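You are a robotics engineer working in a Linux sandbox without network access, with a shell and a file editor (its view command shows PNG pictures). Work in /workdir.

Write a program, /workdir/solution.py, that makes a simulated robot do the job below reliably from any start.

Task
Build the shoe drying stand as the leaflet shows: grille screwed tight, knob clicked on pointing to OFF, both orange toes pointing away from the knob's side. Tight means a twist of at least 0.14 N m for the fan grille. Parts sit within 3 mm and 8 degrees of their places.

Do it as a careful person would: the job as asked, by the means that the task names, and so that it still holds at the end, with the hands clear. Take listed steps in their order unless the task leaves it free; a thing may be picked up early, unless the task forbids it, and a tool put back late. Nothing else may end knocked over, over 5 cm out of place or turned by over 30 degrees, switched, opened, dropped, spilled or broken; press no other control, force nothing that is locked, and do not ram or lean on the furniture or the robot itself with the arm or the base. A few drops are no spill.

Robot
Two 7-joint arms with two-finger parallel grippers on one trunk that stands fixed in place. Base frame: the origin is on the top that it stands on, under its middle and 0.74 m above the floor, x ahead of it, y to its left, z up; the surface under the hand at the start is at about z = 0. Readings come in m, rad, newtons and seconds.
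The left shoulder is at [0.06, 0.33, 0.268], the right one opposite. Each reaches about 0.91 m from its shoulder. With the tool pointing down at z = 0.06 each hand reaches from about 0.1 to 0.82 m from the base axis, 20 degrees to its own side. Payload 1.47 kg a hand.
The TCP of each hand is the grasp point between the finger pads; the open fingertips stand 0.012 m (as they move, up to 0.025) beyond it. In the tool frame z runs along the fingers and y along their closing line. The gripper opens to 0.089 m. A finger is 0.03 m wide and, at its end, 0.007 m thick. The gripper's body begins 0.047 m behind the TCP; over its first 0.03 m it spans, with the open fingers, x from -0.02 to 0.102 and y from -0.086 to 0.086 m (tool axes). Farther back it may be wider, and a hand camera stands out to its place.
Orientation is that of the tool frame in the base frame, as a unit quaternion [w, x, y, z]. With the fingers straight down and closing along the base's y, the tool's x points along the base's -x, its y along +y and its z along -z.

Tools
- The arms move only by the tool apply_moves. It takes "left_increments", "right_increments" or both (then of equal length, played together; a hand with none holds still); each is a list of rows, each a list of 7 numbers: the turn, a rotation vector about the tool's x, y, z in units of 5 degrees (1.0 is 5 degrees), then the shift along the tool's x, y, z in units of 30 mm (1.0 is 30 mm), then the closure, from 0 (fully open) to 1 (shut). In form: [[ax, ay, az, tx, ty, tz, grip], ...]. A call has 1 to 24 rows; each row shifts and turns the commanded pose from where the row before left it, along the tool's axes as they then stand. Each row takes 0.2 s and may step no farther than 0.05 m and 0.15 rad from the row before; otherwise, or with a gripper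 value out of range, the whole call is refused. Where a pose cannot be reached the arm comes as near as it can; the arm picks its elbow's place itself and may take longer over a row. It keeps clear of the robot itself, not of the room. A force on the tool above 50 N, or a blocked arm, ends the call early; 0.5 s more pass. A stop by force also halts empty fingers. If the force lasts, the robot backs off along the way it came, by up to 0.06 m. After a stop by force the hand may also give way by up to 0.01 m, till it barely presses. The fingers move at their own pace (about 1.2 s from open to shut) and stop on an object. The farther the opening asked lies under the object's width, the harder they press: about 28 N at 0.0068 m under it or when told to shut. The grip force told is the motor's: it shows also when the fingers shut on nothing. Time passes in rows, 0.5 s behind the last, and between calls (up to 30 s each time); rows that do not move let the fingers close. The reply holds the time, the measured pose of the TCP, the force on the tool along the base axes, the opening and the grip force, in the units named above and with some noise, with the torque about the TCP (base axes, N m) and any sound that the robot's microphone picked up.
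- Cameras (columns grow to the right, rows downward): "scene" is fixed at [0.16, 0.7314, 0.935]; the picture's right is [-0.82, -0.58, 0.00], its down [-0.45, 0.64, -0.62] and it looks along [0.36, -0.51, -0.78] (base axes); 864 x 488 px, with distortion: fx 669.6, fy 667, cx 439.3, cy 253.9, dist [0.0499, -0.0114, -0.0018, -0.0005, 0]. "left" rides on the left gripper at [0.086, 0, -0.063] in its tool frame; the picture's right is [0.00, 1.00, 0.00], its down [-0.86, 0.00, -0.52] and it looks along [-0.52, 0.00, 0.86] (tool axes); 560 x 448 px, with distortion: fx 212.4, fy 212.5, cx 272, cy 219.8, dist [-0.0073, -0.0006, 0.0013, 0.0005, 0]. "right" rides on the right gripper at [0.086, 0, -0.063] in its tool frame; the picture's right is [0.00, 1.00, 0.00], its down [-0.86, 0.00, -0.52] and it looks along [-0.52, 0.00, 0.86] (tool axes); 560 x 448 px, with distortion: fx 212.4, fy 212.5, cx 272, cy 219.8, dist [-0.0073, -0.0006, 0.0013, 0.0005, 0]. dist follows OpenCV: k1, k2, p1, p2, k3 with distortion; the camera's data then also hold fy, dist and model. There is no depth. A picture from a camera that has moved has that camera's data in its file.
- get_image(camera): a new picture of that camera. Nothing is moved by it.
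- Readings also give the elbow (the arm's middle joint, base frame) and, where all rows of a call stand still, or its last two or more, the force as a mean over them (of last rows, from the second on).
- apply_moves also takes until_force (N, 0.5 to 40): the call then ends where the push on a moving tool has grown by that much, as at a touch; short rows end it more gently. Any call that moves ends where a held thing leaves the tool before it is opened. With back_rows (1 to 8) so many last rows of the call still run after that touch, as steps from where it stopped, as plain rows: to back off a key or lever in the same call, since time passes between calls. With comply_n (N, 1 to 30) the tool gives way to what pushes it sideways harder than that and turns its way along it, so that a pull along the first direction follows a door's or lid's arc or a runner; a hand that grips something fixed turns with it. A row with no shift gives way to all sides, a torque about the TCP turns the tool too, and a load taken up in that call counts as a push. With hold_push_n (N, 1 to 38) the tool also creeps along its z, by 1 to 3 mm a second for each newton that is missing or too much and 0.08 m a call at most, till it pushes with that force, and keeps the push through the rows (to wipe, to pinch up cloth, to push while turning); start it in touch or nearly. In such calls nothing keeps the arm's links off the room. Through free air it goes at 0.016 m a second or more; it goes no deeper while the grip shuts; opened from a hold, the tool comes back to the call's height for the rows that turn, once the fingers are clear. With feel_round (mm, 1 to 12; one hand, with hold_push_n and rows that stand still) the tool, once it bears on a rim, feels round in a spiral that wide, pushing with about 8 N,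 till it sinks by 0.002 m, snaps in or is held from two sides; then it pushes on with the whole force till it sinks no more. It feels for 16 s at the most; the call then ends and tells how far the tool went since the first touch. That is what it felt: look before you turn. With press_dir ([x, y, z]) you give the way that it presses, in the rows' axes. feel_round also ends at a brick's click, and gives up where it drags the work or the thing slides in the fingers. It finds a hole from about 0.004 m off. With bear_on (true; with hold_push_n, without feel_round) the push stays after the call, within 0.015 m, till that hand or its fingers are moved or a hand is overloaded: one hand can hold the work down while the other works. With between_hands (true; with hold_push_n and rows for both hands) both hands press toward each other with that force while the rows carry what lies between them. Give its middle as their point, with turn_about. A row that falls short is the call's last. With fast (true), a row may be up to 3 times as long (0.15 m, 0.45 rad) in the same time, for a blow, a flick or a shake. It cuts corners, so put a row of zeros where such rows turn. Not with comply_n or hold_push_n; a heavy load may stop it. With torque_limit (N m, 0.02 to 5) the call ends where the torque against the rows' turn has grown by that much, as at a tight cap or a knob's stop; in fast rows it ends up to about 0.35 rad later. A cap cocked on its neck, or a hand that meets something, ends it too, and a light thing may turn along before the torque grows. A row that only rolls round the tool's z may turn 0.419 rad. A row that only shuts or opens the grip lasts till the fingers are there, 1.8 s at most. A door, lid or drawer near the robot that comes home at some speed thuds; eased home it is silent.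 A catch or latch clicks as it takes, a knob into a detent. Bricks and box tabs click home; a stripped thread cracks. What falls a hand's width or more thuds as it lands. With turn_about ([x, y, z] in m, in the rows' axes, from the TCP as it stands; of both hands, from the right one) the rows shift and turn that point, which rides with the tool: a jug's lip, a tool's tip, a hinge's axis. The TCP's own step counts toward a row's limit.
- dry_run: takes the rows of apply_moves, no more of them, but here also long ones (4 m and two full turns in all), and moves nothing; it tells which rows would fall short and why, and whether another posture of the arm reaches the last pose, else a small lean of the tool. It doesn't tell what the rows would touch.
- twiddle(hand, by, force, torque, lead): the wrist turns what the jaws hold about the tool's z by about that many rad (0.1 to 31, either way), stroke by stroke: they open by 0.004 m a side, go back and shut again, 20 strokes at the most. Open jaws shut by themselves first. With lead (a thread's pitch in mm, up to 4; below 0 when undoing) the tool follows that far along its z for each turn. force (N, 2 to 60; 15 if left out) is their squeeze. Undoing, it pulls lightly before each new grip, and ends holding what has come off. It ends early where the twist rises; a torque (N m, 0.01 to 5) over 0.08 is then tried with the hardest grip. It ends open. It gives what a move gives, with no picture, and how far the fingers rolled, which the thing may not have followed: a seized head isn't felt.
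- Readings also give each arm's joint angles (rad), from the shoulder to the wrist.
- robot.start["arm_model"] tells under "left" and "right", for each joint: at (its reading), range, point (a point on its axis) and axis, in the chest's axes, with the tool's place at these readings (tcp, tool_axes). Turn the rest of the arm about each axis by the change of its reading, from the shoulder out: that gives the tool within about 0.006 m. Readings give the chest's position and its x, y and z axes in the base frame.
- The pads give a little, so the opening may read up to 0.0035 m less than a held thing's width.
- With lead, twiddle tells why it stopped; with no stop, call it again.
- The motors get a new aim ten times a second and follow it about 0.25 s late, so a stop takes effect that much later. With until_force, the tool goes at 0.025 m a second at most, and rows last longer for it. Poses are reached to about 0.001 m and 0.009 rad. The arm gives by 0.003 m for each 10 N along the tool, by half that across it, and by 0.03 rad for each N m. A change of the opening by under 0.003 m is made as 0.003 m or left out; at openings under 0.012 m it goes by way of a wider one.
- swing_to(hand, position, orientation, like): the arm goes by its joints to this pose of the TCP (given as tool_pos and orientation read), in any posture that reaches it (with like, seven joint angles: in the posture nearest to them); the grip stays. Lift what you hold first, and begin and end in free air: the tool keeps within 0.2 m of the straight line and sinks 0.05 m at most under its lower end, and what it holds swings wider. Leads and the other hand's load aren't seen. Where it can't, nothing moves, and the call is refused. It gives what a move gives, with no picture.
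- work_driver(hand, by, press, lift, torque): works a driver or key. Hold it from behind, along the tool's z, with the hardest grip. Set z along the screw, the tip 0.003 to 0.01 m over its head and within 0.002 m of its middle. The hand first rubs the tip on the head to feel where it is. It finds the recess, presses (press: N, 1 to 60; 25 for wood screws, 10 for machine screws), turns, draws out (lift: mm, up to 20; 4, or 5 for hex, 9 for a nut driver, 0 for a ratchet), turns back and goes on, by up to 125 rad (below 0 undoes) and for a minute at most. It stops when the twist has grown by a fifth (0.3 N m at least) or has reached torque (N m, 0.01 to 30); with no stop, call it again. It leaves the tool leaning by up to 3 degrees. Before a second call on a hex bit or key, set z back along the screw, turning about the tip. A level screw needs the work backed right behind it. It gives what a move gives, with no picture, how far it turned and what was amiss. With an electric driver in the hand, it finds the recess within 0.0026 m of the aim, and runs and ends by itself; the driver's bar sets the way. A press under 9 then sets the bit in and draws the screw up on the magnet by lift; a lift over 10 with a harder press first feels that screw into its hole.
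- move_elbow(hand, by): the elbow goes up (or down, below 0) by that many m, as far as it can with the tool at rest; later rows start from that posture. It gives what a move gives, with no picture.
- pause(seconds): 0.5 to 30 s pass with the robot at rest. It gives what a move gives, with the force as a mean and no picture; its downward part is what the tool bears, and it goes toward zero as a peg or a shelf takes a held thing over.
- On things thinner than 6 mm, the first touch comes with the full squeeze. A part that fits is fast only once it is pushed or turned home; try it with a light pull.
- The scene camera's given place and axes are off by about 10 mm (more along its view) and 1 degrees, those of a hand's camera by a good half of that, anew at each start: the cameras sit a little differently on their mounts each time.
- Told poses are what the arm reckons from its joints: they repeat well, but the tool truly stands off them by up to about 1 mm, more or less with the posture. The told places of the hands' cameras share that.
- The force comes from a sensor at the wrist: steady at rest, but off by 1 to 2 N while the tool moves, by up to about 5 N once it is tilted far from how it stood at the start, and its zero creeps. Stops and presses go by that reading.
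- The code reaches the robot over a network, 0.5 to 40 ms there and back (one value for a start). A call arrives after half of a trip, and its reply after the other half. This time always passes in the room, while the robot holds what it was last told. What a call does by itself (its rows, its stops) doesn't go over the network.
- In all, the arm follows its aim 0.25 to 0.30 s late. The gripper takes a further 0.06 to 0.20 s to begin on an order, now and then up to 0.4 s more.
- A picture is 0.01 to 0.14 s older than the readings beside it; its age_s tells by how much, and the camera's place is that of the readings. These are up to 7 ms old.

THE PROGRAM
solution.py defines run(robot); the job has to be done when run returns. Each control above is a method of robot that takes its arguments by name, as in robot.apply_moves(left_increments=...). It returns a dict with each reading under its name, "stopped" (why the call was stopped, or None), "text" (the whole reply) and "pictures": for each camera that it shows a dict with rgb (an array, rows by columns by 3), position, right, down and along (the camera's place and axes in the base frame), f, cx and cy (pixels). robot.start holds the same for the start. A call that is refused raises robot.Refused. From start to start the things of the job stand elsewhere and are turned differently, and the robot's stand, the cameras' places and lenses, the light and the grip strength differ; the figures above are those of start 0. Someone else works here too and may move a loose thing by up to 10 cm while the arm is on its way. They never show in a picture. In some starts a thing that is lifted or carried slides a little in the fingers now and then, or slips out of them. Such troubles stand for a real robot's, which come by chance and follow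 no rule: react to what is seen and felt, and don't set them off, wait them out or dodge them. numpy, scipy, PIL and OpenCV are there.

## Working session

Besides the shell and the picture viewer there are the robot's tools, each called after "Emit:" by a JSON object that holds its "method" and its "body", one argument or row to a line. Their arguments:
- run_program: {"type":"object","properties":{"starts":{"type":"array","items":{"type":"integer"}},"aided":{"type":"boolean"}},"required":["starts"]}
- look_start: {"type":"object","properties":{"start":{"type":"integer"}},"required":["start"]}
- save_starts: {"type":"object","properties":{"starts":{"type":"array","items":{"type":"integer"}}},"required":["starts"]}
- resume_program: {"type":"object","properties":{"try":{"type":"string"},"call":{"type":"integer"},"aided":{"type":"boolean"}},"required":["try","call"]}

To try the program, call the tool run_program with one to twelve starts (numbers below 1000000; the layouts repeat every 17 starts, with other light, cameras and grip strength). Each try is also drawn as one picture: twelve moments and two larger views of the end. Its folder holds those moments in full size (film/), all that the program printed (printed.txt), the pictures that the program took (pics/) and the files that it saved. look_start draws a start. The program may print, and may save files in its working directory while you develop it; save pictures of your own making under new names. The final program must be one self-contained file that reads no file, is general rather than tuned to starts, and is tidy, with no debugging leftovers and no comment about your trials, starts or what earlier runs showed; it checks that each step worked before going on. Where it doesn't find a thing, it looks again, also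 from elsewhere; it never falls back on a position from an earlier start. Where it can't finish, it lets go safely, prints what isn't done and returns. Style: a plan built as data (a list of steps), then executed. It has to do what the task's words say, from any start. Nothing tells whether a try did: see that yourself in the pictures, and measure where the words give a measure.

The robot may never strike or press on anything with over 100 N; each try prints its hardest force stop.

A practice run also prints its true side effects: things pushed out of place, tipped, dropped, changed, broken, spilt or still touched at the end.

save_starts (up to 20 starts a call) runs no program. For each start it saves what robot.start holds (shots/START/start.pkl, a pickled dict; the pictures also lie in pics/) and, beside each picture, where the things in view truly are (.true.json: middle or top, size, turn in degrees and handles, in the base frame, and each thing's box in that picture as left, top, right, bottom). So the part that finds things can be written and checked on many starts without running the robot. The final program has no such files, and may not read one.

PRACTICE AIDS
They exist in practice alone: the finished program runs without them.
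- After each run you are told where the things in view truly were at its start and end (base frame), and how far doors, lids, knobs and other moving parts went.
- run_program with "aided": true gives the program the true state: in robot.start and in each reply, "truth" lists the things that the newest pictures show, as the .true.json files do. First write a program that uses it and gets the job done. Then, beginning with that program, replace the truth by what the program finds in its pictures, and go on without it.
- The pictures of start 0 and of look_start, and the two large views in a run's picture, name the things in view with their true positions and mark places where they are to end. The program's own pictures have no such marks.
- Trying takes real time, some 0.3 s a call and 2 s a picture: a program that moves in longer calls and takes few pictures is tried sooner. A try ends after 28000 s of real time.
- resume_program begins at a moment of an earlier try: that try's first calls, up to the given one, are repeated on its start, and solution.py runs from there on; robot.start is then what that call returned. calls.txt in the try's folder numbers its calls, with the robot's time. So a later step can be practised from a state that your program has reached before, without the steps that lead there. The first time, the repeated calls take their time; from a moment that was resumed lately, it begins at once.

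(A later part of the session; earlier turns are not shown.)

```bash
cd /workdir && cat src/c_arm.py src/d_sight.py
```

```text
# ---------------------------------------------------------------- moving an arm

FULL_OPENING = 0.0889
STRETCH = 0.640
FLIP = turn("x", 180)
RADIUS, AZIMUTH, HEIGHT, ROLL = 0, 1, 2, 5


class Trouble(Exception):
    """Something did not go as planned; the step has to be planned anew from what is seen."""


class Arm:
    """One arm. Its ways are laid out in polar form about its shoulder:
    radius, azimuth, height, two angles of lean, and the roll of the camera away from outward.
    """

    def __init__(self, robot, hand, readings):
        self.robot, self.hand, self.readings = robot, hand, readings
        self.side = 1 if hand == "left" else -1
        chest = frame(np.array(readings["chest axes"]).T, readings["chest position"])
        self.shoulder = apply(chest, readings["arm_model"][hand]["point"][1])
        x, y, z = apply(inverse(self.pose), readings["pictures"][hand]["position"]) / MM
        self.camera_shape = Shape([np.vstack([block((x - 22, x + 32), (y - 24, y + 24), (z + 19, z - 40)),
                                              block((30,), (-15, 15), (-110, -150))])])
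        self.closure = 0.0
        self.sounds = ""

    @property
    def pose(self):
        w, x, y, z = self.readings[self.hand + "_orientation"]
        return frame(Rotation.from_quat([x, y, z, w]).as_matrix(), self.readings[self.hand + "_tool_pos"])

    @property
    def opening(self):
        return self.readings[self.hand + "_opening"]

    @property
    def joints(self):
        return self.readings[self.hand + "_joint angles"]

    @property
    def here(self):
        """The present pose in polar form, with the roll wound as the wrist is."""
        polar = self.polar(self.pose)
        wrist = self.side * np.degrees(self.joints[6])
        polar[ROLL] = wrist + wrap(polar[ROLL] - wrist)
        return polar

    def cloud(self, opening):
        """Points all over the hand and its camera, in the tool's frame."""
        return np.vstack([hand_shape(round(opening / MM)).cloud, self.camera_shape.cloud])

    def polar(self, poses):
        x, y = np.moveaxis(poses[..., :2, 3] - self.shoulder[:2], -1, 0)
        azimuth = np.arctan2(y, x)
        local = spin(-azimuth[..., None] * [0, 0, 1]) @ poses[..., :3, :3] @ FLIP[:3, :3]
        up = local[..., 2]
        lean = unit(np.cross([0, 0, 1], up)) * np.arccos(np.clip(up[..., 2:], -1, 1))
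        rest = spin(-lean) @ local
        roll = np.arctan2(rest[..., 1, 0], rest[..., 0, 0])
        return np.stack([np.hypot(x, y), np.degrees(azimuth), poses[..., 2, 3],
                         np.degrees(lean[..., 0]), np.degrees(lean[..., 1]), np.degrees(roll)], -1)

    def poses(self, polar):
        angle = np.radians(polar)
        result = np.zeros(polar.shape[:-1] + (4, 4))
        result[..., :3, :3] = (spin(angle[..., [AZIMUTH]] * [0, 0, 1]) @ spin(angle[..., 3:] * [1, 1, 0])
                               @ spin(angle[..., [ROLL]] * [0, 0, 1]) @ FLIP[:3, :3])
        result[..., 0, 3] = self.shoulder[0] + polar[..., RADIUS] * np.cos(angle[..., AZIMUTH])
        result[..., 1, 3] = self.shoulder[1] + polar[..., RADIUS] * np.sin(angle[..., AZIMUTH])
        result[..., 2, 3], result[..., 3, 3] = polar[..., HEIGHT], 1
        return result

    @staticmethod
    def wrist_offset(polar):
        """From the TCP to the wrist's centre: outward, sideways, up."""
        up = spin(np.radians(polar[..., 3:]) * [1, 1, 0])[..., 2]
        return 0.247 * up + 0.076 * unit(up * up[..., :1] - [1, 0, 0])

    def forearm(self, polar):
        """Points along the lowest line that the underside of forearm and wrist can take."""
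        wrist = self.wrist_offset(polar) + polar[:, [RADIUS, RADIUS, HEIGHT]] * [1, 0, 1]
        elbow = np.array([0.16, 0, self.shoulder[2] + 0.03])
        line = wrist[:, None] + (elbow - wrist)[:, None] * np.linspace(0, 0.7, 14)[:, None]
        up = spin(np.radians(polar[:, 3:]) * [1, 1, 0])[..., 2]
        hanging = wrist - self.wrist_offset(polar) + 0.247 * up + 0.076 * (up * up[:, 2:] - [0, 0, 1])
        line = np.hstack([line, hanging[:, None]])
        points = np.hstack([line + offset for offset in [(0, 0, -0.06), (0, 0.04, -0.04), (0, -0.04, -0.04)]])
        return points @ spin(-np.radians(polar[:, [AZIMUTH]]) * [0, 0, 1]) + self.shoulder * [1, 1, 0]

    def radius_range(self, polar):
        """The least and the greatest radius at which this height and lean can be had."""
        out, across, up = np.moveaxis(self.wrist_offset(polar), -1, 0)
        rise = polar[..., HEIGHT] + up - self.shoulder[2]
        return 0.14 - out, np.sqrt(np.maximum(STRETCH ** 2 - across ** 2 - rise ** 2, 0)) - out

    def within_reach(self, polar, rise=0.0):
        result = np.array(polar, float)
        result[..., HEIGHT] += rise
        result[..., RADIUS] = np.clip(result[..., RADIUS], *self.radius_range(result))
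        return result

    def leg(self, start, end, step=0.04):
        """Polar waypoints from start to end, each no more than a row from the one before."""
        fine = self.within_reach(np.linspace(start, end, 41))
        poses = self.poses(fine)
        moved = np.linalg.norm(np.diff(poses[:, :3, 3], axis=0), axis=1)
        turned = np.linalg.norm(np.diff(poses[:, :3, :3], axis=0), axis=(1, 2)) / np.sqrt(2)
        rows = np.r_[0, np.cumsum(np.maximum(moved / step, turned / 0.125) + 1e-6)]
        marks = np.linspace(0, rows[-1], int(np.ceil(rows[-1])) + 1)[1:]
        return np.stack([np.interp(marks, rows, column) for column in fine.T], -1)

    def command(self, control, **arguments):
        reply = getattr(self.robot, control)(**arguments)
        self.readings.update(reply)
        self.sounds += "".join(line for line in reply["text"].splitlines() if line.startswith("heard"))
        return reply

    def rows(self, poses):
        steps = [to_step(inverse(a) @ b) for a, b in zip([self.pose, *poses], poses)]
        return [np.r_[np.degrees(step[3:]) / 5, step[:3] / 0.03, self.closure].tolist() for step in steps]

    def play(self, rows, **options):
        return self.command("apply_moves", **{self.hand + "_increments": rows}, **options)

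    def stand(self, count, **options):
        return self.play([[0.0] * 6 + [self.closure]] * count, **options)

    def push(self, force, count):
        """Push along the fingers for so many rows, giving way sideways; then take the push off again."""
        self.stand(count, hold_push_n=force, comply_n=2)
        self.stand(5, hold_push_n=1, comply_n=2)

    def is_at(self, pose):
        distance, angle = gap(self.pose, pose)
        return distance < 0.006 and angle < 1.4

    def follow(self, waypoints, **options):
        """Move through free air; being stopped or falling short is trouble."""
        for part in np.array_split(self.poses(waypoints), -(-len(waypoints) // 24)):
            stopped = self.play(self.rows(list(part)), **options)["stopped"]
            if not stopped and not self.is_at(part[-1]) and gap(self.pose, part[-1])[0] < 0.02:
                stopped = self.go(part[-1], **options)["stopped"]
            if stopped or not self.is_at(part[-1]):
                raise Trouble(f"the {self.hand} arm {(stopped or 'fell short').split(';')[0]}")

    def could_follow(self, legs):
        """Ask the robot whether it could take these legs one after the other."""
        marks = np.vstack([leg[::-8][::-1] for leg in legs])[-24:]
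        reply = self.robot.dry_run(**{self.hand + "_increments": self.rows(list(self.poses(marks)))})
        return "fall short" not in reply["text"]

    def go(self, target, step=0.02, **options):
        """A short straight move."""
        start = self.pose
        distance, angle = gap(start, target)
        count = min(int(max(distance / step, angle / 7)) + 1, 24)
        return self.play(self.rows([blend(start, target, (i + 1) / count) for i in range(count)]), **options)

    def swing(self, polar):
        """Go by the joints to an upright pose, into the posture that has the elbow on top."""
        pose, angle = self.poses(polar), np.radians(polar) * self.side
        self.command("swing_to", hand=self.hand, position=pose[:3, 3].tolist(),
                     orientation=np.roll(Rotation.from_matrix(pose[:3, :3]).as_quat(), 1).tolist(),
                     like=[-angle[AZIMUTH], 0, 0, 1.7, 0, 1.5, angle[ROLL]])

    def set_opening(self, width):
        self.closure = float(np.clip(1 - width / FULL_OPENING, 0, 1))
        return self.stand(1)


# ---------------------------------------------------------------- fitting shapes to pictures

ON_TOP = np.array([0.02, 0.02, 0, 0, 0, 0.5])      # how far a pose may be off: shifts (m) and turns (rad)
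CAMERA_DOUBT = np.array([0.008] * 3 + [0.012] * 3)


@dataclass(eq=False)
class Camera:
    """What is learnt about a hand's camera: the error of its told place, and how the table looks to it."""
    correction: np.ndarray = field(default_factory=lambda: np.eye(4))
    table_colour: np.ndarray = None


class View:
    """One picture of a hand's camera, freed of the lens's distortion."""

    def __init__(self, picture, arm, camera):
        axes = np.array([picture["right"], picture["down"], picture["along"]]).T
        self.told = frame(Rotation.from_matrix(axes).as_matrix(), picture["position"])
        self.camera = camera
        self.gripper = Thing(Kind("hand", hand_shape(round(arm.opening / MM)), "black"), arm.pose)
        self.focal = picture["f"]
        self.lens = np.array([[self.focal, 0, picture["cx"]], [0, picture.get("fy", self.focal), picture["cy"]],
                              [0, 0, 1]])
        self.size = picture["rgb"].shape[1::-1]
        maps = cv2.initUndistortRectifyMap(self.lens, np.array(picture.get("dist", np.zeros(5))), None, self.lens,
                                           self.size, cv2.CV_32FC1)
        smooth = cv2.GaussianBlur(np.asarray(picture["rgb"], np.float32), (0, 0), 0.6)
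        self.rgb = cv2.remap(smooth, *maps, cv2.INTER_CUBIC, borderMode=cv2.BORDER_REPLICATE).clip(0, 255)
        red, green, blue = cv2.split(self.rgb)
        self.channels = cv2.merge([(red + green + blue) / 3, red - green, (red + green) / 2 - blue])
        self.slopes = {}

    @property
    def pose(self):
        return self.told @ self.camera.correction

    def colours(self):
        """For each named colour, a picture of where it is seen; all are judged against the table's."""
        relative = (self.rgb + 4) / (self.camera.table_colour + 4)
        red, green, blue = cv2.split(np.log(relative))
        light, redness, blueness = relative.mean(2), red - green, blue - (red + green) / 2
        rough = cv2.morphologyEx(light, cv2.MORPH_GRADIENT, np.ones((5, 5))) > 0.12
        neutral = (abs(redness) < 0.2) & (blueness > -0.25) & (blueness < 0.5)
        bare = neutral & (light > 0.6) & (blueness < 0.16) & ~rough
        table = (abs(redness) < 0.15) & (light > 0.6) & (blueness > -0.35) & (blueness < 0.14)
        masks = {"table": table, "black": light < 0.33, "white": neutral & (light > 0.55) & ~bare,
                 "grey": neutral & (light > 0.25) & (light < 0.85) & (blueness > 0.04) & ~bare,
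                 "pale": neutral & (light > 0.15) & ~bare, "light": neutral & (light > 0.65),
                 "orange": redness > 0.35, "blue": (blueness > 0.55) & (redness < -0.25),
                 "green": (redness < -0.2) & (blueness < -0.1)}
        return {name: mask.astype(np.uint8) for name, mask in masks.items()}

    def lens_from(self, pose):
        """The matrix from points in a frame to pixels times depth."""
        return self.lens @ (inverse(self.pose) @ pose)[:3]

    def project(self, points):
        """The pixels of points, and whether they lie within the picture."""
        local = apply(self.lens_from(np.eye(4)), points)
        pixels = local[..., :2] / np.maximum(local[..., 2:], 0.005)
        return pixels, (local[..., 2] > 0.03) & ((pixels > 6) & (pixels < np.array(self.size) - 7)).all(-1)

    def uncovered(self, things):
        """A picture of where neither these things nor the gripper are seen."""
        mask = np.ones(self.size[::-1], np.uint8)
        for thing in [self.gripper, *things]:
            for solid in thing.kind.shape.solids:
                points = apply(self.lens_from(thing.pose), solid)
                front, behind = points[points[:, 2] > 0.01], points[points[:, 2] <= 0.01, None]
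                cut = front + (behind - front) * (front[:, 2:] - 0.01) / (front[:, 2:] - behind[..., 2:])
                points = np.vstack([front, *cut])
                if len(points):
                    cv2.fillConvexPoly(mask, cv2.convexHull((points[:, :2] / points[:, 2:]).round().astype(np.int32)), 0)
        return cv2.erode(mask, np.ones((3, 3)))

    def unhidden(self, points, blockers):
        eye = self.pose[:3, 3]
        rays = points - eye
        directions, result = unit(rays), np.ones(len(points), bool)
        for thing in [self.gripper, *blockers]:
            shape, to_middle = thing.kind.shape, thing.middle - eye
            if (to_middle @ to_middle - np.maximum(directions @ to_middle, 0) ** 2 < shape.radius ** 2).any():
                result &= shape.hits(apply(inverse(thing.pose), eye), rays @ thing.pose[:3, :3], 0.0015).min(0) > 1
        return result

    def sees(self, points, blockers):
        points = np.atleast_2d(points)
        return self.project(points)[1] & self.unhidden(points, blockers)

    def pixel_size(self, point):
        return np.linalg.norm(point - self.pose[:3, 3]) / self.focal

    def contour(self, thing, blockers, spacing=2.0):
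        """Points on the thing's outline and marks that should show, their outward normals in the picture,
        and whether they belong to a mark."""
        shape = thing.kind.shape
        eye = apply(inverse(thing.pose), self.pose[:3, 3])
        starts, ends = shape.points[shape.ends.T]
        toward = unit(starts - eye)
        facing, other_facing = dot(shape.face, toward), dot(shape.other_face, toward)
        edges = np.flatnonzero(np.where(shape.owner < 0, facing < -0.3, facing * other_facing < 0))
        lengths = np.linalg.norm(toward[edges] - unit(ends[edges] - eye), axis=1) * self.focal
        way = np.r_[0, np.cumsum(lengths)]
        steps = np.arange(spacing / 2, way[-1], spacing)
        index = np.searchsorted(way, steps) - 1
        edges, share = edges[index], (steps - way[index]) / lengths[index]
        along, outward, owner = (ends - starts)[edges], shape.outward[edges], shape.owner[edges]
        local, marked = starts[edges] + along * share[:, None], owner < 0

        entries = shape.hits(eye, local + outward * 0.0006 * ~marked[:, None] - eye)
        entries[owner[~marked], np.flatnonzero(~marked)] = np.inf
        depth = (1 - entries.min(0, initial=np.inf)) * np.linalg.norm(local - eye, axis=1)
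        points = apply(thing.pose, local)
        (pixels, onward, outer), inside = self.project(
            apply(thing.pose, np.stack([local, local + unit(along) * 1e-4, local + outward * 1e-4])))
        normals = unit(onward - pixels)[:, ::-1] * [1, -1]
        normals *= np.sign(dot(normals, outer - pixels))[:, None]
        shown = inside[0] & np.where(marked, depth < 0.006, np.isinf(depth))
        shown[shown] = self.unhidden(points[shown], [other for other in blockers if other is not thing])
        return points[shown], normals[shown], marked[shown]

    def edges_near(self, points, normals, marked, reach):
        """How far along its normal the best edge lies from each point (pixels), and how strong it is."""
        pixels = self.project(points)[0]
        offsets = np.arange(-reach - 1, reach + 1.01, 0.25)
        lines = pixels[:, None] + normals[:, None] * offsets[:, None]
        tangents = normals[:, None, ::-1] * [-1, 1]
        profiles = sum(cv2.remap(self.channels, (lines + side * tangents).astype(np.float32), None, cv2.INTER_CUBIC,
                                 borderMode=cv2.BORDER_REPLICATE) for side in (-1, 0, 1)) / 3
        slopes, offsets = (profiles[:, 6:] - profiles[:, :-6]) / 1.5, offsets[4:-4]
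        slopes = np.where(marked[:, None], np.maximum(slopes[..., 0], 0), np.linalg.norm(slopes, axis=2))
        before, here, after = slopes[:, :-2], slopes[:, 1:-1], slopes[:, 2:]
        peaks = here * ((here > before) & (here >= after))
        best = np.arange(len(points)), (peaks * np.exp(-0.5 * (offsets / (0.6 * reach)) ** 2)).argmax(1)
        fine = 0.125 * (before - after)[best] / np.minimum((before - 2 * here + after)[best], -1e-6)
        return offsets[best[1]] + np.clip(fine, -0.25, 0.25), peaks[best]

    def agreement(self, points, normals, marked, blur):
        """From 0 to 1, how well the picture's slopes at the points agree with edges that have these normals."""
        if blur not in self.slopes:
            smooth = cv2.GaussianBlur(self.channels, (0, 0), 0.7 * blur) if blur > 1 else self.channels
            self.slopes[blur] = [cv2.Scharr(smooth, -1, *order, scale=blur / 32) for order in ((1, 0), (0, 1))]
        pixels = self.project(points)[0].astype(np.float32)
        right, down = (cv2.remap(slope, pixels, None, cv2.INTER_LINEAR) for slope in self.slopes[blur])
        across = right * normals[:, :1] + down * normals[:, 1:]
        share = dot(across, across) / (dot(right, right) + dot(down, down) + 9)
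        return share ** 2 * (~marked | (across[..., 0] > 0))

    def evidence(self, thing, blockers, reach):
        """Offsets of the picture's edges from the thing's, their weights, and the change of each
        offset with a shift of its point."""
        points, normals, marked = self.contour(thing, blockers, max(2.0, reach / 2))
        if len(points) < 6:
            return np.zeros(0), np.zeros(0), np.zeros((0, 3)), np.zeros((0, 3))
        offsets, strengths = self.edges_near(points, normals, marked, reach)
        local = apply(inverse(self.pose), points)
        rates = np.c_[normals, -dot(normals, local[:, :2]) / local[:, 2]] * self.focal / local[:, 2:]
        return offsets, np.clip((strengths - 1.5) / 8, 0, 1), points, rates @ self.pose[:3, :3].T


def leverage(points, rates, pivot):
    return np.c_[rates @ pivot[:3, :3], np.cross(points - pivot[:3, 3], rates) @ pivot[:3, :3]]


def fit(things, views, blockers, reaches, doubt=ON_TOP, pivot=None, calibrate=False):
    """Move the things till their edges lie on those in the pictures, looking ever less far for these.
    With a `pivot`, they move as one body about it. With `calibrate`, the cameras' places are corrected too."""
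    cameras = list(dict.fromkeys(view.camera for view in views))
    bodies = [[thing] for thing in things] if pivot is None else [things]
    doubts = np.concatenate([doubt] * len(bodies) + [CAMERA_DOUBT * calibrate] * len(cameras))
    free, moved = np.flatnonzero(doubts), np.zeros(len(doubts))
    for reach in reaches:
        matrix, pull, step = np.zeros((len(doubts), len(doubts))), np.zeros(len(doubts)), np.zeros(len(doubts))
        pivots = [shift(*body[0].pose[:3, 3]) if pivot is None else pivot for body in bodies]
        for (number, body), view in itertools.product(enumerate(bodies), views):
            offsets, weights, points, rates = map(np.concatenate, zip(*(
                view.evidence(thing, blockers, reach) for thing in body)))
            weights = weights / (1 + (4 * offsets / reach) ** 2)
            columns = np.r_[6 * number + np.arange(6), 6 * (len(bodies) + cameras.index(view.camera)) + np.arange(6)]
            slopes = np.c_[leverage(points, rates, pivots[number]), -leverage(points, rates, view.pose)]
            matrix[np.ix_(columns, columns)] += slopes.T @ (slopes * weights[:, None])
            pull[columns] += slopes.T @ (offsets * weights)
        stiffness = 4 / doubts[free] ** 2
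        step[free] = np.linalg.solve(matrix[np.ix_(free, free)] + np.diag(stiffness),
                                     pull[free] - stiffness * moved[free])
        moved += step
        changes = [from_step(change) for change in step.reshape(-1, 6)]
        for body, about, change in zip(bodies, pivots, changes):
            for thing in body:
                thing.pose = about @ change @ inverse(about) @ thing.pose
        for camera, change in zip(cameras, changes[len(bodies):]):
            camera.correction = camera.correction @ change


def support(thing, views, blockers):
    """The share of the thing's edges that the pictures bear out, and on how many points that rests."""
    total = count = 0
    for view in views:
        points, normals, marked = view.contour(thing, blockers)
        if len(points):
            slack = max(1.0, 0.0006 / view.pixel_size(thing.middle))
            offsets = view.edges_near(points, normals, marked, 2.5 * slack)[0]
            total += view.agreement(points[None], normals, marked, 1)[0] @ np.exp(-(offsets / slack / 1.4) ** 2)
            count += len(points)
    return total / (count + 3), count


# ---------------------------------------------------------------- searching

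def probes(kind, rest):
    """Points that should show a certain colour when the thing lies so: (point, colour, weight)."""
    shape = kind.shape
    result = [(apply(rest, np.array(point) * MM), colour, 0.5 / len(kind.spots)) for point, colour in kind.spots]
    if kind.colour is None:
        return result
    cloud = shape.cloud[np.random.default_rng(0).choice(len(shape.cloud), 60)]
    inner = apply(rest, cloud + unit(shape.middle - cloud) * (0.003 + shape.radius / 25))
    result += [(point, kind.colour, 1 / len(inner)) for point in inner]
    hull = ConvexHull(apply(rest, shape.points)[:, :2])
    middle = apply(rest, shape.middle) * [1, 1, 0]
    for ray in circle(1, 0, steps=24):
        rates = np.maximum(hull.equations[:, :2] @ ray[:2], 1e-6)
        reach = ((0.015 - hull.equations @ [*middle[:2], 1]) / rates).min()
        result.append((middle + ray * reach, "table", 0.5 / 24))
    return result


class Volume:
    """What several pictures say about the colour of each point above an area of the table."""

    def __init__(self, views, known, area, cell):
        self.views, self.cell, self.corner = views, cell, np.array(area[0], float)
        self.counts = tuple(int(n) for n in np.ceil((np.array(area[1]) - self.corner) / cell))
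        self.masks = [view.uncovered(known) for view in views]
        self.layers = {}

    def layer(self, height, colour):
        key = round(height / self.cell), colour
        if key not in self.layers:
            cells = np.array([[0, self.cell, self.corner[0]], [self.cell, 0, self.corner[1]],
                              [0, 0, key[0] * self.cell], [0, 0, 1]])
            rows, columns = np.ogrid[:self.counts[0], :self.counts[1]]
            votes, weights = 0.1, 0.4
            for view, mask in zip(self.views, self.masks):
                mapping = view.lens_from(np.eye(4)) @ cells
                depth = (mapping[2, 0] * columns + mapping[2, 1] * rows + mapping[2, 2]).astype(np.float32)
                seen = cv2.warpPerspective(mask * (1 + view.colours[colour]), mapping, self.counts[::-1],
                                           flags=cv2.WARP_INVERSE_MAP | cv2.INTER_NEAREST)
                weight = (seen > 0) * (depth > 0.03) * np.minimum(0.2 / (depth * depth + 1e-4), 2)
                votes, weights = votes + weight * (seen > 1), weights + weight
            self.layers[key] = votes / weights
        return self.layers[key]

    def likely_poses(self, kind, rest, count):
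        """The poses in which the colours fit best, with a score up to 1."""
        points = probes(kind, rest)
        yaws = np.arange(0, period_of(kind, rest) or 1, np.clip(np.degrees(1.5 * self.cell / kind.shape.radius), 5, 15))
        scores = np.zeros((len(yaws), *self.counts), np.float32)
        margin = int(2 * kind.shape.radius / self.cell) + 8
        for point, colour, weight in points:
            layer = np.pad(self.layer(point[2], colour) * weight, margin)
            for score, yaw in zip(scores, yaws):
                i, j = (apply(turn("z", yaw), point)[:2] / self.cell).round().astype(int) + margin
                score += layer[i:i + self.counts[0], j:j + self.counts[1]]
        best = scores.max(0) / sum(weight for *_, weight in points)
        peaks = np.argwhere(best == ndimage.maximum_filter(best, 7))
        peaks = sorted(map(tuple, peaks), key=lambda peak: -best[peak])[:count]
        return [(best[i, j], shift(*(self.corner + np.array([i, j]) * self.cell))
                 @ turn("z", yaws[scores[:, i, j].argmax()]) @ rest) for i, j in peaks]


def best_views(thing, views, blockers, count):
    """The views that show the thing largest and least hidden."""
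    points = apply(thing.pose, thing.kind.shape.cloud[:: len(thing.kind.shape.cloud) // 12])
    others = [other for other in blockers if other is not thing]
    merit = {view: view.sees(points, others).mean() ** 2 / view.pixel_size(thing.middle) for view in views}
    return sorted((view for view in views if merit[view] > 0), key=merit.get, reverse=True)[:count]


def turned(thing, degrees):
    """The thing turned about the upright through its middle."""
    return Thing(thing.kind, shift(*thing.middle) @ turn("z", degrees) @ shift(*-thing.middle) @ thing.pose)


def period_of(kind, pose):
    return kind.period if abs(pose[2, 2]) > 0.98 else 360


def settle(rough, views, known):
    """From a rough pose, try all turns and small shifts, and fit the best few; give the winner and its support."""
    views = best_views(rough, views, known, 5)
    if not views:
        return rough, 0.0
    step = max(0.002, rough.kind.shape.radius / 28)
    span = round(min(rough.kind.shape.radius / 2, 0.03) / step)
    offsets = block(range(-span, span + 1), range(-span, span + 1), [0]) * step
    offsets = offsets[np.linalg.norm(offsets, axis=1) < (span + 0.5) * step]
    blurs = [max(1, round(step / view.pixel_size(rough.middle))) for view in views]
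    near = [other for other in known if other.kind.shape.radius > 0.1]
    trials = [turned(rough, angle) for angle in range(0, period_of(rough.kind, rough.pose) or 1, 10)]
    scores = []
    for trial in trials:
        contours = [view.contour(trial, near, 2.5 * blur) for view, blur in zip(views, blurs)]
        total = sum(view.agreement(points + offsets[:, None], normals, marked, blur).sum(1)
                    for view, blur, (points, normals, marked) in zip(views, blurs, contours) if len(points))
        trial.pose = shift(*offsets[np.argmax(total)]) @ trial.pose
        scores.append(np.max(total) / (sum(len(points) for points, *_ in contours) + 3))
    peaks = np.flatnonzero(scores == ndimage.maximum_filter1d(scores, 5, mode="wrap"))
    trials = [trials[i] for i in sorted(peaks, key=lambda i: -scores[i])[:3]]
    reaches = np.geomspace(3 * max(blurs), 2.5, 2 + max(blurs))
    for trial in trials:
        fit([trial], views, known, reaches)
    supports = [support(trial, views, known)[0] for trial in trials]
    return trials[np.argmax(supports)], max(supports)


def overlap(one, other):
    """Whether a good part of one thing would lie within the other."""
    inner = (one.kind.shape.cloud[::5] + one.kind.shape.middle) / 2
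    return (other.kind.shape.distance(apply(inverse(other.pose) @ one.pose, inner)) < 0).mean() > 0.15


def search(kind, count, rests, views, known, area):
    """Up to so many things of a kind, other than the known ones."""
    volume = Volume(views, known, area, 0.008 if kind.shape.radius > 0.1 else 0.004)
    seeds = sorted((seed for rest in rests for seed in volume.likely_poses(kind, rest, count + 3)),
                   key=lambda seed: -seed[0])
    found = {}
    for colour_score, pose in seeds:
        if colour_score < 0.55 or sum(score > 0.6 for score in found.values()) >= count:
            break
        thing, score = settle(Thing(kind, pose), views, known)
        rivals = [other for other in found if overlap(thing, other) or overlap(other, thing)]
        if score > max([0.36] + [found[other] for other in rivals]) and not any(overlap(thing, k) for k in known):
            found = {other: found[other] for other in found if other not in rivals} | {thing: score}
    return sorted(found, key=found.get, reverse=True)[:count]
```

```bash
cd /workdir && cat src/e_room.py src/f_plan.py
```

```text
# ---------------------------------------------------------------- what stands where

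CELL, CORNER, CELLS = 0.0025, np.array([-0.3, -1.0]), np.array([600, 800])
MARGINS = np.array([0.003, 0.006, 0.010, 0.015, 0.022])
WORK_AREA = (0.05, -0.8), (1.1, 0.9)


def cell_of(points):
    cells = ((points[..., :2] - CORNER) / CELL).round().astype(int).clip(0, CELLS - 1)
    return cells[..., 0], cells[..., 1]


@functools.lru_cache(maxsize=200)
def heights_of(kind, pose):
    """The patch of the map that a thing covers, and its heights there, widened by each of the margins."""
    pose = np.reshape(pose, (4, 4))
    points = apply(pose, kind.shape.points)
    patch = tuple(map(slice, cell_of(points.min(0) - 0.03), cell_of(points.max(0) + 0.03)))
    i, j = np.mgrid[patch]
    eyes = np.c_[CORNER + np.c_[i.ravel(), j.ravel()] * CELL, np.ones(i.size)]
    depths = kind.shape.hits(apply(inverse(pose), eyes), -pose[2, :3]).min(0, initial=2)
    heights = (1 - depths).reshape(i.shape).astype(np.float32)
    distances = np.hypot(*np.ogrid[-10:11, -10:11]) * CELL
    return patch, np.dstack([cv2.dilate(heights, (distances < margin + CELL / 4).astype(np.uint8)) + float(margin)
                             for margin in MARGINS])


class Relief:
    """A map of the heights that a hand has to stay above."""

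    def __init__(self, things):
        self.heights = np.full((*CELLS, len(MARGINS)), 0.002, np.float32)
        for thing in things:
            patch, heights = heights_of(thing.kind, tuple(thing.pose.ravel()))
            np.maximum(self.heights[patch], heights, out=self.heights[patch])

    def margins_kept(self, arm, polar, cloud):
        """For each pose, how many of the margins the forearm and a cloud on the tool keep."""
        result = []
        for part in np.array_split(polar, len(polar) // 100 + 1):
            tools = arm.poses(part)
            points = np.hstack([cloud @ tools[:, :3, :3].swapaxes(1, 2) + tools[:, None, :3, 3], arm.forearm(part)])
            result.append((points[..., 2:] > self.heights[cell_of(points)]).all(1).sum(1))
        return np.concatenate(result)


class Scene:
    """The things on the table as they were last seen, and how far the work has come."""

    def __init__(self, arms):
        self.base, self.leaflet = Thing(BASE, shift(z=-1), lost=True), Thing(LEAFLET, shift(z=-1), lost=True)
        self.parts = [Thing(kind, shift(z=-1), lost=True) for kind, count in PARTS.items() for _ in range(count)]
        self.robot = [Thing(COLUMN, np.eye(4))] + [Thing(COLUMN, shift(*arm.shoulder[:2])) for arm in arms]
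        self.seated, self.fastened = {}, set()
        self.table = None

    @property
    def things(self):
        return [self.base, self.leaflet, *self.parts]

    @property
    def lost(self):
        return [thing for thing in self.things if thing.lost]

    @property
    def loose(self):
        return [part for part in self.parts if not part.lost and part not in self.seated.values()]

    def known(self, *but):
        return [thing for thing in self.things if not thing.lost and thing not in but]

    def obstacles(self, *but):
        fixed = [self.base, self.leaflet, Thing(WALL, self.leaflet.pose), *self.robot]
        return [thing for thing in fixed + [part for part in self.parts if not part.lost] if thing not in but]

    def assembly(self):
        """The base and what is seated on it, each just where it belongs."""
        return [Thing(BASE, self.base.pose)] + [
            Thing(seat.kind, seat.pose(self.base) @ shift(z=0 if seat in self.fastened else seat.proud * MM))
            for seat in self.seated]

    def move(self, thing, pose):
        """Note a new pose; what is seated goes along with the base."""
        if thing is self.base:
            for part in self.seated.values():
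                part.pose = pose @ inverse(thing.pose) @ part.pose
        thing.pose, thing.lost = pose, False

    def unseat(self, seat):
        """Note that a part, and all that is stacked on it, has to be mounted anew."""
        del self.seated[seat]
        self.fastened.discard(seat)
        for other in [other for other in self.seated if other.on is seat]:
            self.unseat(other)

    def map_table(self, views):
        """Note where there is table: between the things, and wherever its colour shows."""
        seen = Volume(views, self.known(), (CORNER, CORNER + CELLS * CELL), 4 * CELL).layer(0, "table")
        self.table = (cv2.resize(seen.astype(np.float32), CELLS[::-1]) > 0.8).astype(np.uint8)
        feet = np.vstack([apply(thing.pose, thing.kind.shape.points) for thing in self.known(self.leaflet)])
        among = cv2.fillConvexPoly(np.zeros_like(self.table), cv2.convexHull(np.column_stack(cell_of(feet)[::-1])), 1)
        beyond = cv2.distanceTransform(1 - among, cv2.DIST_L2, 5) * CELL
        self.table = (ndimage.binary_fill_holes(self.table | (beyond < 0.02)) & (beyond < 0.25)).astype(np.uint8)


# ---------------------------------------------------------------- planning moves

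HOVER = 0.025           # the gap left before the last, guarded way down
CRUISE = 0.118          # nothing is carried across the table lower than this
DROP = 0.005            # how far above the table a thing may be let go
MOST_LEAN = 66          # degrees, of the tool from straight down
CROWDING = np.array([np.inf, 3, 1.2, 0.5, 0.15, 0])     # the cost of keeping only so many margins
DOWN = np.array([0, 0, -1.0])


@dataclass(eq=False)
class Hold:
    """A way to take a thing."""
    arm: Arm
    thing: Thing
    width: float            # of the thing between the pads
    opening: float          # of the fingers on their way down
    tool: np.ndarray        # the tool's pose
    grip: np.ndarray        # the thing's pose in the tool's frame once the fingers have shut
    cost: float

    @property
    def hover(self):
        lowest = apply(self.tool, self.arm.cloud(self.opening))[:, 2].min()
        return self.arm.within_reach(self.arm.polar(self.tool), self.thing.top - lowest + HOVER)

    @property
    def cloud(self):
        return np.vstack([self.arm.cloud(self.width), apply(self.grip, self.thing.kind.shape.cloud)])


@dataclass(eq=False)
class Move:
    """A thing is taken by a hold and brought to a goal, which may be a seat."""
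    hold: Hold
    goal: np.ndarray
    cost: float
    seat: Seat = None

    @property
    def tool(self):
        return self.goal @ inverse(self.hold.grip)

    @property
    def hover(self):
        arm = self.hold.arm
        return arm.within_reach(arm.polar(self.tool), HOVER + (self.seat.entry * MM if self.seat else 0.01))


def spare_reach(arm, polar, rise):
    """How far within the arm's reach these poses stay while they rise by so much."""
    ranges = [arm.radius_range(polar + np.eye(6)[HEIGHT] * height) for height in (0, rise)]
    return np.min([[polar[..., RADIUS] - least, most - polar[..., RADIUS]] for least, most in ranges], axis=(0, 1))


def strain(arm, polar, rise):
    """How awkward these poses are for the arm; infinite for those that it can't take."""
    spare, roll, lean = spare_reach(arm, polar, rise), abs(polar[:, ROLL]), np.hypot(polar[:, 3], polar[:, 4])
    azimuth = np.radians(arm.side * polar[:, AZIMUTH])
    from_other_arm = np.hypot(polar[:, RADIUS] * np.cos(azimuth),
                              polar[:, RADIUS] * np.sin(azimuth) + 2 * abs(arm.shoulder[1]))
    cost = (0.7 * np.exp(-abs(spare) / 0.02) + (roll / 165) ** 4 + (lean / 50) ** 2 + (polar[:, 3] / 50) ** 2
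            + 8 * np.maximum(0.36 - from_other_arm, 0))
    return np.where((spare > 0) & (roll + lean / 3 < 160) & (abs(polar[:, AZIMUTH]) < 110), cost, np.inf)


def upright_at(arm, places):
    """Polar poses with the tool straight down at these places."""
    x, y, z = np.moveaxis(places - arm.shoulder * [1, 1, 0], -1, 0)
    return np.stack([np.hypot(x, y), np.degrees(np.arctan2(y, x)), z, 0 * z, 0 * z, 0 * z], -1)


def route(arm, start, goal, cloud, relief):
    """Legs that lead up, across and down to a polar pose, clear of everything; None if there are none."""
    ends = np.array([start, goal])
    at_ends = relief.margins_kept(arm, ends, cloud).clip(max=2)
    level = np.array([1, 0.007, 0, 0.002, 0.002, 0.002])       # metres of sideways travel for each polar unit
    lowest = np.array([apply(pose, cloud)[:, 2].min() for pose in arm.poses(ends)])
    least = (ends[:, HEIGHT] + np.maximum(CRUISE - lowest, 0)).max()
    for height, inward in itertools.product(np.arange(least, max(least, 0.42) + 0.01, 0.03), (1, 0.8, 0.6)):
        up, over = arm.within_reach(ends, height - ends[:, HEIGHT])
        drawn_in = arm.within_reach([up, over] * np.where(np.arange(6) == RADIUS, inward, 1))
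        legs = [arm.leg(a, b) for a, b in itertools.pairwise([start, up, *drawn_in, over, goal])
                if abs(a - b) @ level + abs(a - b)[HEIGHT] > 0.002] or [goal[None]]
        way = np.vstack(legs)
        needs = (at_ends + abs(way[:, None] - ends) @ level // 0.03).min(1).clip(max=4)
        if (relief.margins_kept(arm, way, cloud) >= needs).all():
            return legs
    return None


def closing_lines(thing, axes):
    """The directions, not far from level, along which a pinch can be taken."""
    if axes != "round":
        lines = [thing.pose[:3, "xyz".index(axis)] for axis in axes]
    elif abs(thing.pose[2, 2]) > 0.98:
        lines = circle(1, 0, steps=24)[:12]
    else:
        lines = [unit(np.cross(thing.pose[:3, 2], DOWN))]
    return [sign * line for line in lines if abs(line[2]) < 0.72 for sign in (1, -1)]


def closing_along(line):
    """The tool's turn in which it closes along a line and points as far down as it can."""
    side = unit(np.cross(line, DOWN))
    return frame(np.c_[side, line, np.cross(side, line)])


def fit_for(holds, rest):
    """Those of the holds that can put their thing into a rest, each with the thing's pose there; the best first."""
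    result = []
    for hold in holds:
        kind = hold.thing.kind
        pose = min((rest @ turn("z", angle) for angle in range(0, 360, kind.period or 15)),
                   key=lambda pose: (pose @ inverse(hold.grip))[2, 2])
        tool = pose @ inverse(hold.grip)
        lean = np.degrees(np.arccos(np.clip(-tool[2, 2], -1, 1)))
        if lean < MOST_LEAN and apply(tool, hold.arm.cloud(hold.opening))[:, 2].min() > 0.002 - DROP:
            result.append((hold.cost + (lean / 50) ** 2, hold, shift(*-apply(pose, kind.shape.middle)[:2]) @ pose))
    return [(hold, pose) for _, hold, pose in sorted(result, key=lambda entry: entry[0])]


class Planner:
    """Chooses arms, holds and places."""

    def __init__(self, arms, scene):
        self.arms, self.scene = arms, scene
        self.shunned = {arm: [] for arm in arms}

    @contextlib.contextmanager
    def trying(self, arm, tool):
        """Note a pose if it leads to trouble, so that others are preferred from then on."""
        try:
            yield
        except Trouble:
            self.shunned[arm].append(arm.polar(tool))
            raise

    def rate(self, arm, tools, opening, relief, rise, raised=0.0):
        polar = arm.polar(np.reshape(tools, (-1, 4, 4)))
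        cost = strain(arm, polar, rise)
        for failed in self.shunned[arm]:
            nearness = np.exp(-((polar - failed) / [0.05, 6, 0.03, 25, 25, 50]) ** 2)
            cost += 0.5 * nearness[:, :3].prod(1) + 2 * nearness.prod(1)
        fine = np.isfinite(cost)
        if fine.any():
            cost[fine] += CROWDING[relief.margins_kept(arm, arm.within_reach(polar[fine], raised), arm.cloud(opening))]
        return cost

    def holds(self, thing, relief, plain):
        """The ways to take a thing, the best first. Plain ones come from straight above and serve for mounting.
        Others may lean, or meet the thing askew; it then turns as the fingers shut."""
        own, result = Relief([thing]), []
        stances = [(0, 0)] if plain else list(itertools.product(np.arange(-60, 61, 10), (0, 0.004, 0.008)))
        for rank, (axes, point, width) in enumerate(thing.kind.pinches[:1 if plain else None]):
            pad = shift(*apply(thing.pose, np.array(point) * MM))
            lifts = np.array([shift(z=up) @ pad for _, up in stances])
            leans = np.array([turn("y", lean) @ shift(z=(10 - fingertip(width)) * MM) for lean, _ in stances])
            twists = [0] if plain or axes == "round" or not thing.upright else [0, 15, -15, 30, -30]
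            for line, twist, arm in itertools.product(closing_lines(thing, axes), twists, self.arms):
                askew = abs(twist) + np.degrees(np.arcsin(abs(line[2])))
                opening = min((width + 14 + 0.7 * askew) * MM, FULL_OPENING)
                squares = lifts @ closing_along(line) @ leans
                tools = lifts @ turn("z", twist) @ closing_along(unit(line * [1, 1, 0])) @ leans
                costs = self.rate(arm, tools, opening, relief, 0.02) + rank + askew / 10
                clear = own.margins_kept(arm, arm.polar(tools), arm.cloud(opening)) > 0
                result += [Hold(arm, thing, width * MM, opening, tools[i], inverse(squares[i]) @ thing.pose,
                                costs[i] + 60 * stances[i][1]) for i in np.flatnonzero(clear & np.isfinite(costs))]
        return sorted(result, key=lambda hold: hold.cost)

    def can_be_done(self, move, relief):
        """Whether there are ways to the thing and from there to its goal."""
        hold, arm = move.hold, move.hold.arm
        start = arm.polar(hold.tool)
        lifted = arm.within_reach(start, 0.02)
        return (relief.margins_kept(arm, arm.leg(start, hold.hover, 0.01), arm.cloud(hold.opening)).min() > 0
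                and route(arm, lifted, move.hover, hold.cloud, relief) is not None)

    def mounting(self, part, seats, obstacles):
        """The best move that brings a part straight to one of these seats, or None."""
        relief, moves = Relief(obstacles), []
        holds = self.holds(part, relief, plain=True) if part.upright else []
        for seat, arm in itertools.product(seats, self.arms):
            goals = [seat.pose(self.scene.base) @ turn("z", angle) for angle in range(0, 360, part.kind.period or 45)]
            trials = [Move(hold, goal, hold.cost, seat) for hold in holds if hold.arm is arm for goal in goals]
            if trials:
                costs = self.rate(arm, [trial.tool for trial in trials], trials[0].hold.width + 0.006, relief,
                                  seat.entry * MM + 0.01, raised=0.012)
                moves += [replace(trial, cost=trial.cost + cost) for trial, cost in zip(trials, costs) if cost < np.inf]
        moves.sort(key=lambda move: move.cost)
        return next((move for move in moves[:6] if self.can_be_done(move, relief)), None)

    def spots(self, part, obstacles):
        """Free places on the table and their costs: roomy ones that both arms reach are best."""
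        free = self.scene.table & (Relief(obstacles).heights[..., 0] < 0.003)
        places = block(np.arange(0.15, 0.8, 0.025), np.arange(-0.6, 0.6, 0.025), [0])
        room = cv2.distanceTransform(free, cv2.DIST_L2, 5)[cell_of(places)] * CELL
        costs = (25 * np.maximum(0.1 - room, 0) + 20 * np.maximum(0.12 - beside(self.scene.base.pose, places), 0)
                 + np.linalg.norm(places - part.middle, axis=1))
        for arm in self.arms:
            costs += 2 * np.minimum(strain(arm, upright_at(arm, places + [0, 0, 0.06]), 0.1), 0.7)
        return places[room > 0.05], costs[room > 0.05]

    def puttings(self, hold, rest, spots, relief):
        """Moves that set a thing down on one of the free places, the best first."""
        places, place_costs = spots
        goals = np.array([shift(*place) for place in places])[:, None] @ [turn("z", a) @ rest for a in range(0, 360, 30)]
        goals, costs = goals.reshape(-1, 4, 4), np.repeat(place_costs, 12)
        tools = goals @ inverse(hold.grip)
        polar = hold.arm.polar(tools)
        if rest[2, 2] < 0.98:       # to be righted later, a thing had best lie in line with the arm
            costs += 2 * np.sin(np.radians(polar[:, ROLL])) ** 2 + 10 * abs(polar[:, RADIUS] - 0.48)
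        best = np.argsort(costs + strain(hold.arm, polar, 0.04))[:80]
        costs = costs[best] + self.rate(hold.arm, tools[best], hold.opening, relief, 0.04, raised=DROP) + hold.cost
        return [Move(hold, goals[best[i]], costs[i]) for i in np.argsort(costs) if costs[i] < np.inf]

    def restaging(self, part, keep_clear=()):
        """The best move that stands a part where it is easy to mount from; failing that,
        one that lays it where it can be righted; failing that, None."""
        obstacles, rests = self.scene.obstacles(part), part.kind.rests
        relief, spots = Relief(obstacles), self.spots(part, [*obstacles, *keep_clear])
        holds = self.holds(part, relief, plain=False)
        for rest in rests[:1 if part.upright else None] if len(spots[0]) else []:
            options = fit_for(holds, rest)[:36]
            for first in range(0, len(options), 9):
                moves = [move for hold, pose in options[first:first + 9]
                         for move in self.puttings(hold, pose, spots, relief)[:4 if rest is rests[0] else 24:1]]
                for move in sorted(moves, key=lambda move: move.cost)[:24]:
                    if self.can_be_done(move, relief) and (rest is rests[0] or fit_for(
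                            self.holds(Thing(part.kind, move.goal), relief, plain=False), rests[0])):
                        return move
        return None

    def seats_in_reach(self, offsets):
        """For each shift of the base, by how much the worst seat is within the reach of an arm."""
        spares = []
        for seat in SEATS:
            _, (*_, height), width = seat.kind.pinches[0]
            places = apply(seat.pose(self.scene.base), [0, 0, (height + fingertip(width) - 10) * MM]) + offsets
            spares.append(np.max([spare_reach(arm, upright_at(arm, places), seat.entry * MM + HOVER)
                                  for arm in self.arms], axis=0))
        return np.min(spares, axis=0)

    def lane(self):
        """The shift that brings all seats within reach past the fewest parts, and those parts."""
        scene = self.scene
        offsets = block(np.arange(-0.36, 0.2, 0.01), np.arange(-0.3, 0.3, 0.01), [0])
        offsets = offsets[self.seats_in_reach(offsets) > 0.02]
        corners = apply(scene.base.pose, block((-0.17, 0.17), (-0.09, 0.09), [0]))
        foot = apply(scene.leaflet.pose, block(np.linspace(-0.21, 0.21, 15), (0, 0.07, 0.14), [0]))

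        def passed_at(points):
            return np.min([beside(scene.base.pose, points - offsets[:, None] * share)
                           for share in np.linspace(0.2, 1, 9)], axis=0).min(1)

        in_lane = np.array([passed_at(apply(part.pose, part.kind.shape.points[::4])) < 0.02 for part in scene.loose])
        fine = scene.table[cell_of(corners + offsets[:, None])].all(1) & (passed_at(foot) > 0.02)
        costs = np.linalg.norm(offsets, axis=1) + 0.03 * in_lane.sum(0) - passed_at(foot).clip(max=0.08)
        if not fine.any():
            raise Trouble("there is no place for the base within reach")
        best = np.where(fine, costs, np.inf).argmin()
        return offsets[best], [part for part, flags in zip(scene.loose, in_lane) if flags[best]]

    def dragging(self, offset):
        """The best move that draws the base by so much, or None."""
        base = self.scene.base
        relief, moves = Relief(self.scene.obstacles(base)), []
        for hold in self.holds(base, relief, plain=False)[:40]:
            tools = [shift(*offset * share) @ hold.tool for share in (0.3, 0.6, 1)]
            cost = hold.cost + self.rate(hold.arm, tools, hold.opening, relief, 0.04).max()
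            moves += [Move(hold, shift(*offset) @ base.pose, cost)] if cost < np.inf else []
        return min(moves, key=lambda move: move.cost, default=None)


def beside(base_pose, points):
    """How far these points lie beside the base."""
    return np.linalg.norm(np.maximum(abs(apply(inverse(base_pose), points)[..., :2]) - (0.16, 0.08), 0), axis=-1)
```

```bash
cd /workdir && cat src/g_watch.py
```

```text
# ---------------------------------------------------------------- keeping track of things

IN_SEAT = np.array([0.001, 0.001, 0.01, 0, 0, 0.4])
SURVEY = [(0.40, -25, 0.34, -150), (0.40, -15, 0.34, -90), (0.38, -15, 0.34, -10), (0.40, -35, 0.34, 60),
          (0.44, -35, 0.34, 145), (0.56, -35, 0.33, 100), (0.56, -30, 0.33, -140)]     # for the left arm
PARKED, AHEAD = (0.3, 65, 0.36), (0.46, -10, 0.38)


class Watcher:
    """Moves the arms about, takes pictures and keeps the scene up to date."""

    def __init__(self, robot):
        readings = dict(robot.start)
        self.arms = [Arm(robot, hand, readings) for hand in HANDS]
        self.cameras = {arm: Camera() for arm in self.arms}
        self.scene = Scene(self.arms)
        self.troubles = Trouble, robot.Refused
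        self.hold = None        # how a thing is held just now
        self.suspect = None     # a place that has to be looked at before the work goes on

    def way(self, arm, start, goal, hold):
        cloud = hold.cloud if hold else arm.cloud(arm.opening)
        legs = route(arm, start, goal, cloud, Relief(self.scene.obstacles(hold and hold.thing)))
        if legs is None:
            raise Trouble(f"no free way for the {arm.hand} arm")
        return legs

    def steer(self, arm, goal):
        for leg in self.way(arm, arm.here, goal, self.hold if self.hold and self.hold.arm is arm else None):
            arm.follow(leg)

    @staticmethod
    def station(arm, radius, azimuth, height):
        return np.array([radius, arm.side * azimuth, height, 0, 0, np.clip(arm.here[ROLL], -120, 120)])

    def unwind(self, arm):
        """The upper arm twists more and more as the arm works; undo that high above the table."""
        if abs(arm.joints[2]) > 1.3:
            with contextlib.suppress(*self.troubles):
                self.steer(arm, self.station(arm, *AHEAD))
            with contextlib.suppress(*self.troubles):
                if arm.here[HEIGHT] > 0.33:
                    arm.swing(self.station(arm, *AHEAD))

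    def park(self, arm):
        if gap(arm.pose, arm.poses(self.station(arm, *PARKED)))[0] > 0.02:
            self.unwind(arm)
            self.steer(arm, self.station(arm, *PARKED))

    def make_room_for(self, arm):
        for other in self.arms:
            if other is not arm:
                self.park(other)
        self.unwind(arm)

    def look(self, arm):
        return View(arm.command("get_image", camera=arm.hand)["pictures"][arm.hand], arm, self.cameras[arm])

    def look_from(self, arm, stations):
        """A picture from each station, or from as near to it as the arm gets."""
        self.make_room_for(arm)
        views = []
        for station in stations:
            with contextlib.suppress(Trouble):
                self.steer(arm, station)
            views.append(self.look(arm))
        return views

    def look_at(self, place, height=0.2):
        """Pictures of a place from all round."""
        arm = min(self.arms, key=lambda arm: upright_at(arm, place)[RADIUS])
        rolls = np.array([-135, -45, 45, 135]) * (1 if arm.here[ROLL] < 0 else -1)
        stations = upright_at(arm, place * [1, 1, 0] + [0, 0, height]) + np.outer(rolls, np.eye(6)[ROLL])
        stations[:, [RADIUS, AZIMUTH]] = stations[:, [RADIUS, AZIMUTH]].clip([0.28, -80], [1, 80])
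        relief = Relief(self.scene.obstacles())
        for _ in range(7):
            cramped = relief.margins_kept(arm, stations, arm.cloud(arm.opening)) < len(MARGINS)
            stations = arm.within_reach(stations, 0.025 * cramped)
        return self.look_from(arm, stations)

    def survey(self):
        """Pictures of the whole table with both cameras."""
        views = []
        for arm in self.arms:
            new = self.look_from(arm, [np.array([radius, arm.side * azimuth, height, 0, 0, arm.side * roll])
                                       for radius, azimuth, height, roll in SURVEY])
            self.cameras[arm].table_colour = np.median([view.rgb[:220:4, ::4] for view in new], axis=(0, 1, 2))
            views += new
        return views

    def review(self, things, views):
        """Fit the things anew where the pictures show them well; those that are not there count as lost."""
        scene = self.scene
        for thing in things:
            if thing is scene.base:
                body, others = scene.assembly(), scene.known(thing, *scene.seated.values())
            else:
                body, others = [Thing(thing.kind, thing.pose)], scene.known(thing)
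            shown = best_views(body[0], views, others, 5)
            if shown:
                fit(body, shown, body + others, (7, 5, 3, 2), pivot=shift(*thing.middle))
                shares, counts = np.transpose([support(piece, shown, body + others) for piece in body])
                if counts.sum() > 50 and shares @ counts / counts.sum() > (0.45 if thing.lost else 0.3):
                    scene.move(thing, body[0].pose)
                elif counts.sum() > 50:
                    thing.lost = True

    def review_near(self, place, view):
        """Make sure that all round a place still stands as it is known."""
        near = [part for part in self.scene.loose if np.linalg.norm((part.middle - place)[:2]) < 0.16
                and not (self.hold and self.hold.thing is part)]
        if beside(self.scene.base.pose, place) < 0.12 and not self.scene.base.lost:
            near.insert(0, self.scene.base)
        self.review(near, [view])
        for thing in near:
            if thing.lost:
                self.suspect = thing.middle
                raise Trouble(f"the {thing.kind.name} is not where it was")

    def find_base(self, views, calibrate):
        seed = Volume(views, [], WORK_AREA, 0.008).likely_poses(BASE, np.eye(4), 1)[0][1]
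        trial = settle(Thing(BASE, seed), views, [])[0]
        fit([trial], views, [], (12, 10, 8, 6, 4), calibrate=calibrate)
        trial = settle(trial, views, [])[0]
        fit([trial], views, [], (6, 4, 3, 2.5), calibrate=calibrate)
        if support(trial, views, [])[0] > 0.35:
            self.scene.move(self.scene.base, trial.pose)

    def find_lost(self, views, toppled):
        for kind in [LEAFLET, *PARTS]:
            lost = [thing for thing in self.scene.lost if thing.kind is kind]
            if lost:
                rests = kind.rests if toppled and kind is not LEAFLET else [np.eye(4)]
                for thing, found in zip(lost, search(kind, len(lost), rests, views, self.scene.known(), WORK_AREA)):
                    if kind is LEAFLET or self.scene.table is None or self.scene.table[cell_of(found.middle)]:
                        self.scene.move(thing, found.pose)

    def get_bearings(self):
        """Find everything for the first time, and learn from it how the cameras sit on the hands."""
        scene, views = self.scene, self.survey()
        self.find_base(views, calibrate=True)
        if scene.base.lost:
            raise Trouble("the base is not to be seen")
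        for _ in range(2):
            self.find_lost(views, toppled=False)
            fit(scene.known(scene.leaflet), views, scene.known(), (3, 2.5, 2), calibrate=True)
        scene.map_table(views)

    def update(self, views):
        scene = self.scene
        self.review([scene.base], views)
        if scene.base.lost:
            self.find_base(views, calibrate=False)
        self.review([part for part in scene.parts if part not in scene.seated.values()], views)
        self.find_lost(views, toppled=True)

    def take_stock(self):
        """Know where everything is: look where the last trouble arose, then all over, then closely all over."""
        if self.scene.table is None:
            self.get_bearings()
        if self.suspect is not None:
            self.update(self.look_at(self.suspect))
            self.suspect = None
        if self.scene.lost:
            self.update(self.survey())
        for place in block((0.35, 0.65), (0.4, 0.13, -0.13, -0.4), [0]):
            if self.scene.lost:
                self.update(self.look_at(place))
        for thing in self.scene.lost:
            raise Trouble(f"the {thing.kind.name} is not to be seen")

    def gauge(self, part, seat, views):
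        """Find how a part sits in its seat; tell by how much it stands too high, or inf if it is not rightly in."""
        home, others = seat.pose(self.scene.base), self.scene.known(part)
        lowest = home @ turn("z", heading(inverse(home) @ part.pose))
        trials = [Thing(part.kind, shift(z=height * MM) @ lowest) for height in np.linspace(0, seat.entry, 4)]
        for trial in trials:
            fit([trial], views, others, (6, 5, 4, 3, 3, 2), doubt=IN_SEAT)
        shares = [support(trial, views, others)[0] for trial in trials]
        part.pose, part.lost = trials[np.argmax(shares)].pose, max(shares) < 0.3
        error = inverse(home) @ part.pose
        askew = part.kind.pinches[0][0] != "round" and abs(wrap(heading(error), part.kind.period)) > 7
        return np.inf if part.lost or askew or np.hypot(*error[:2, 3]) > 0.004 else error[2, 3]
```

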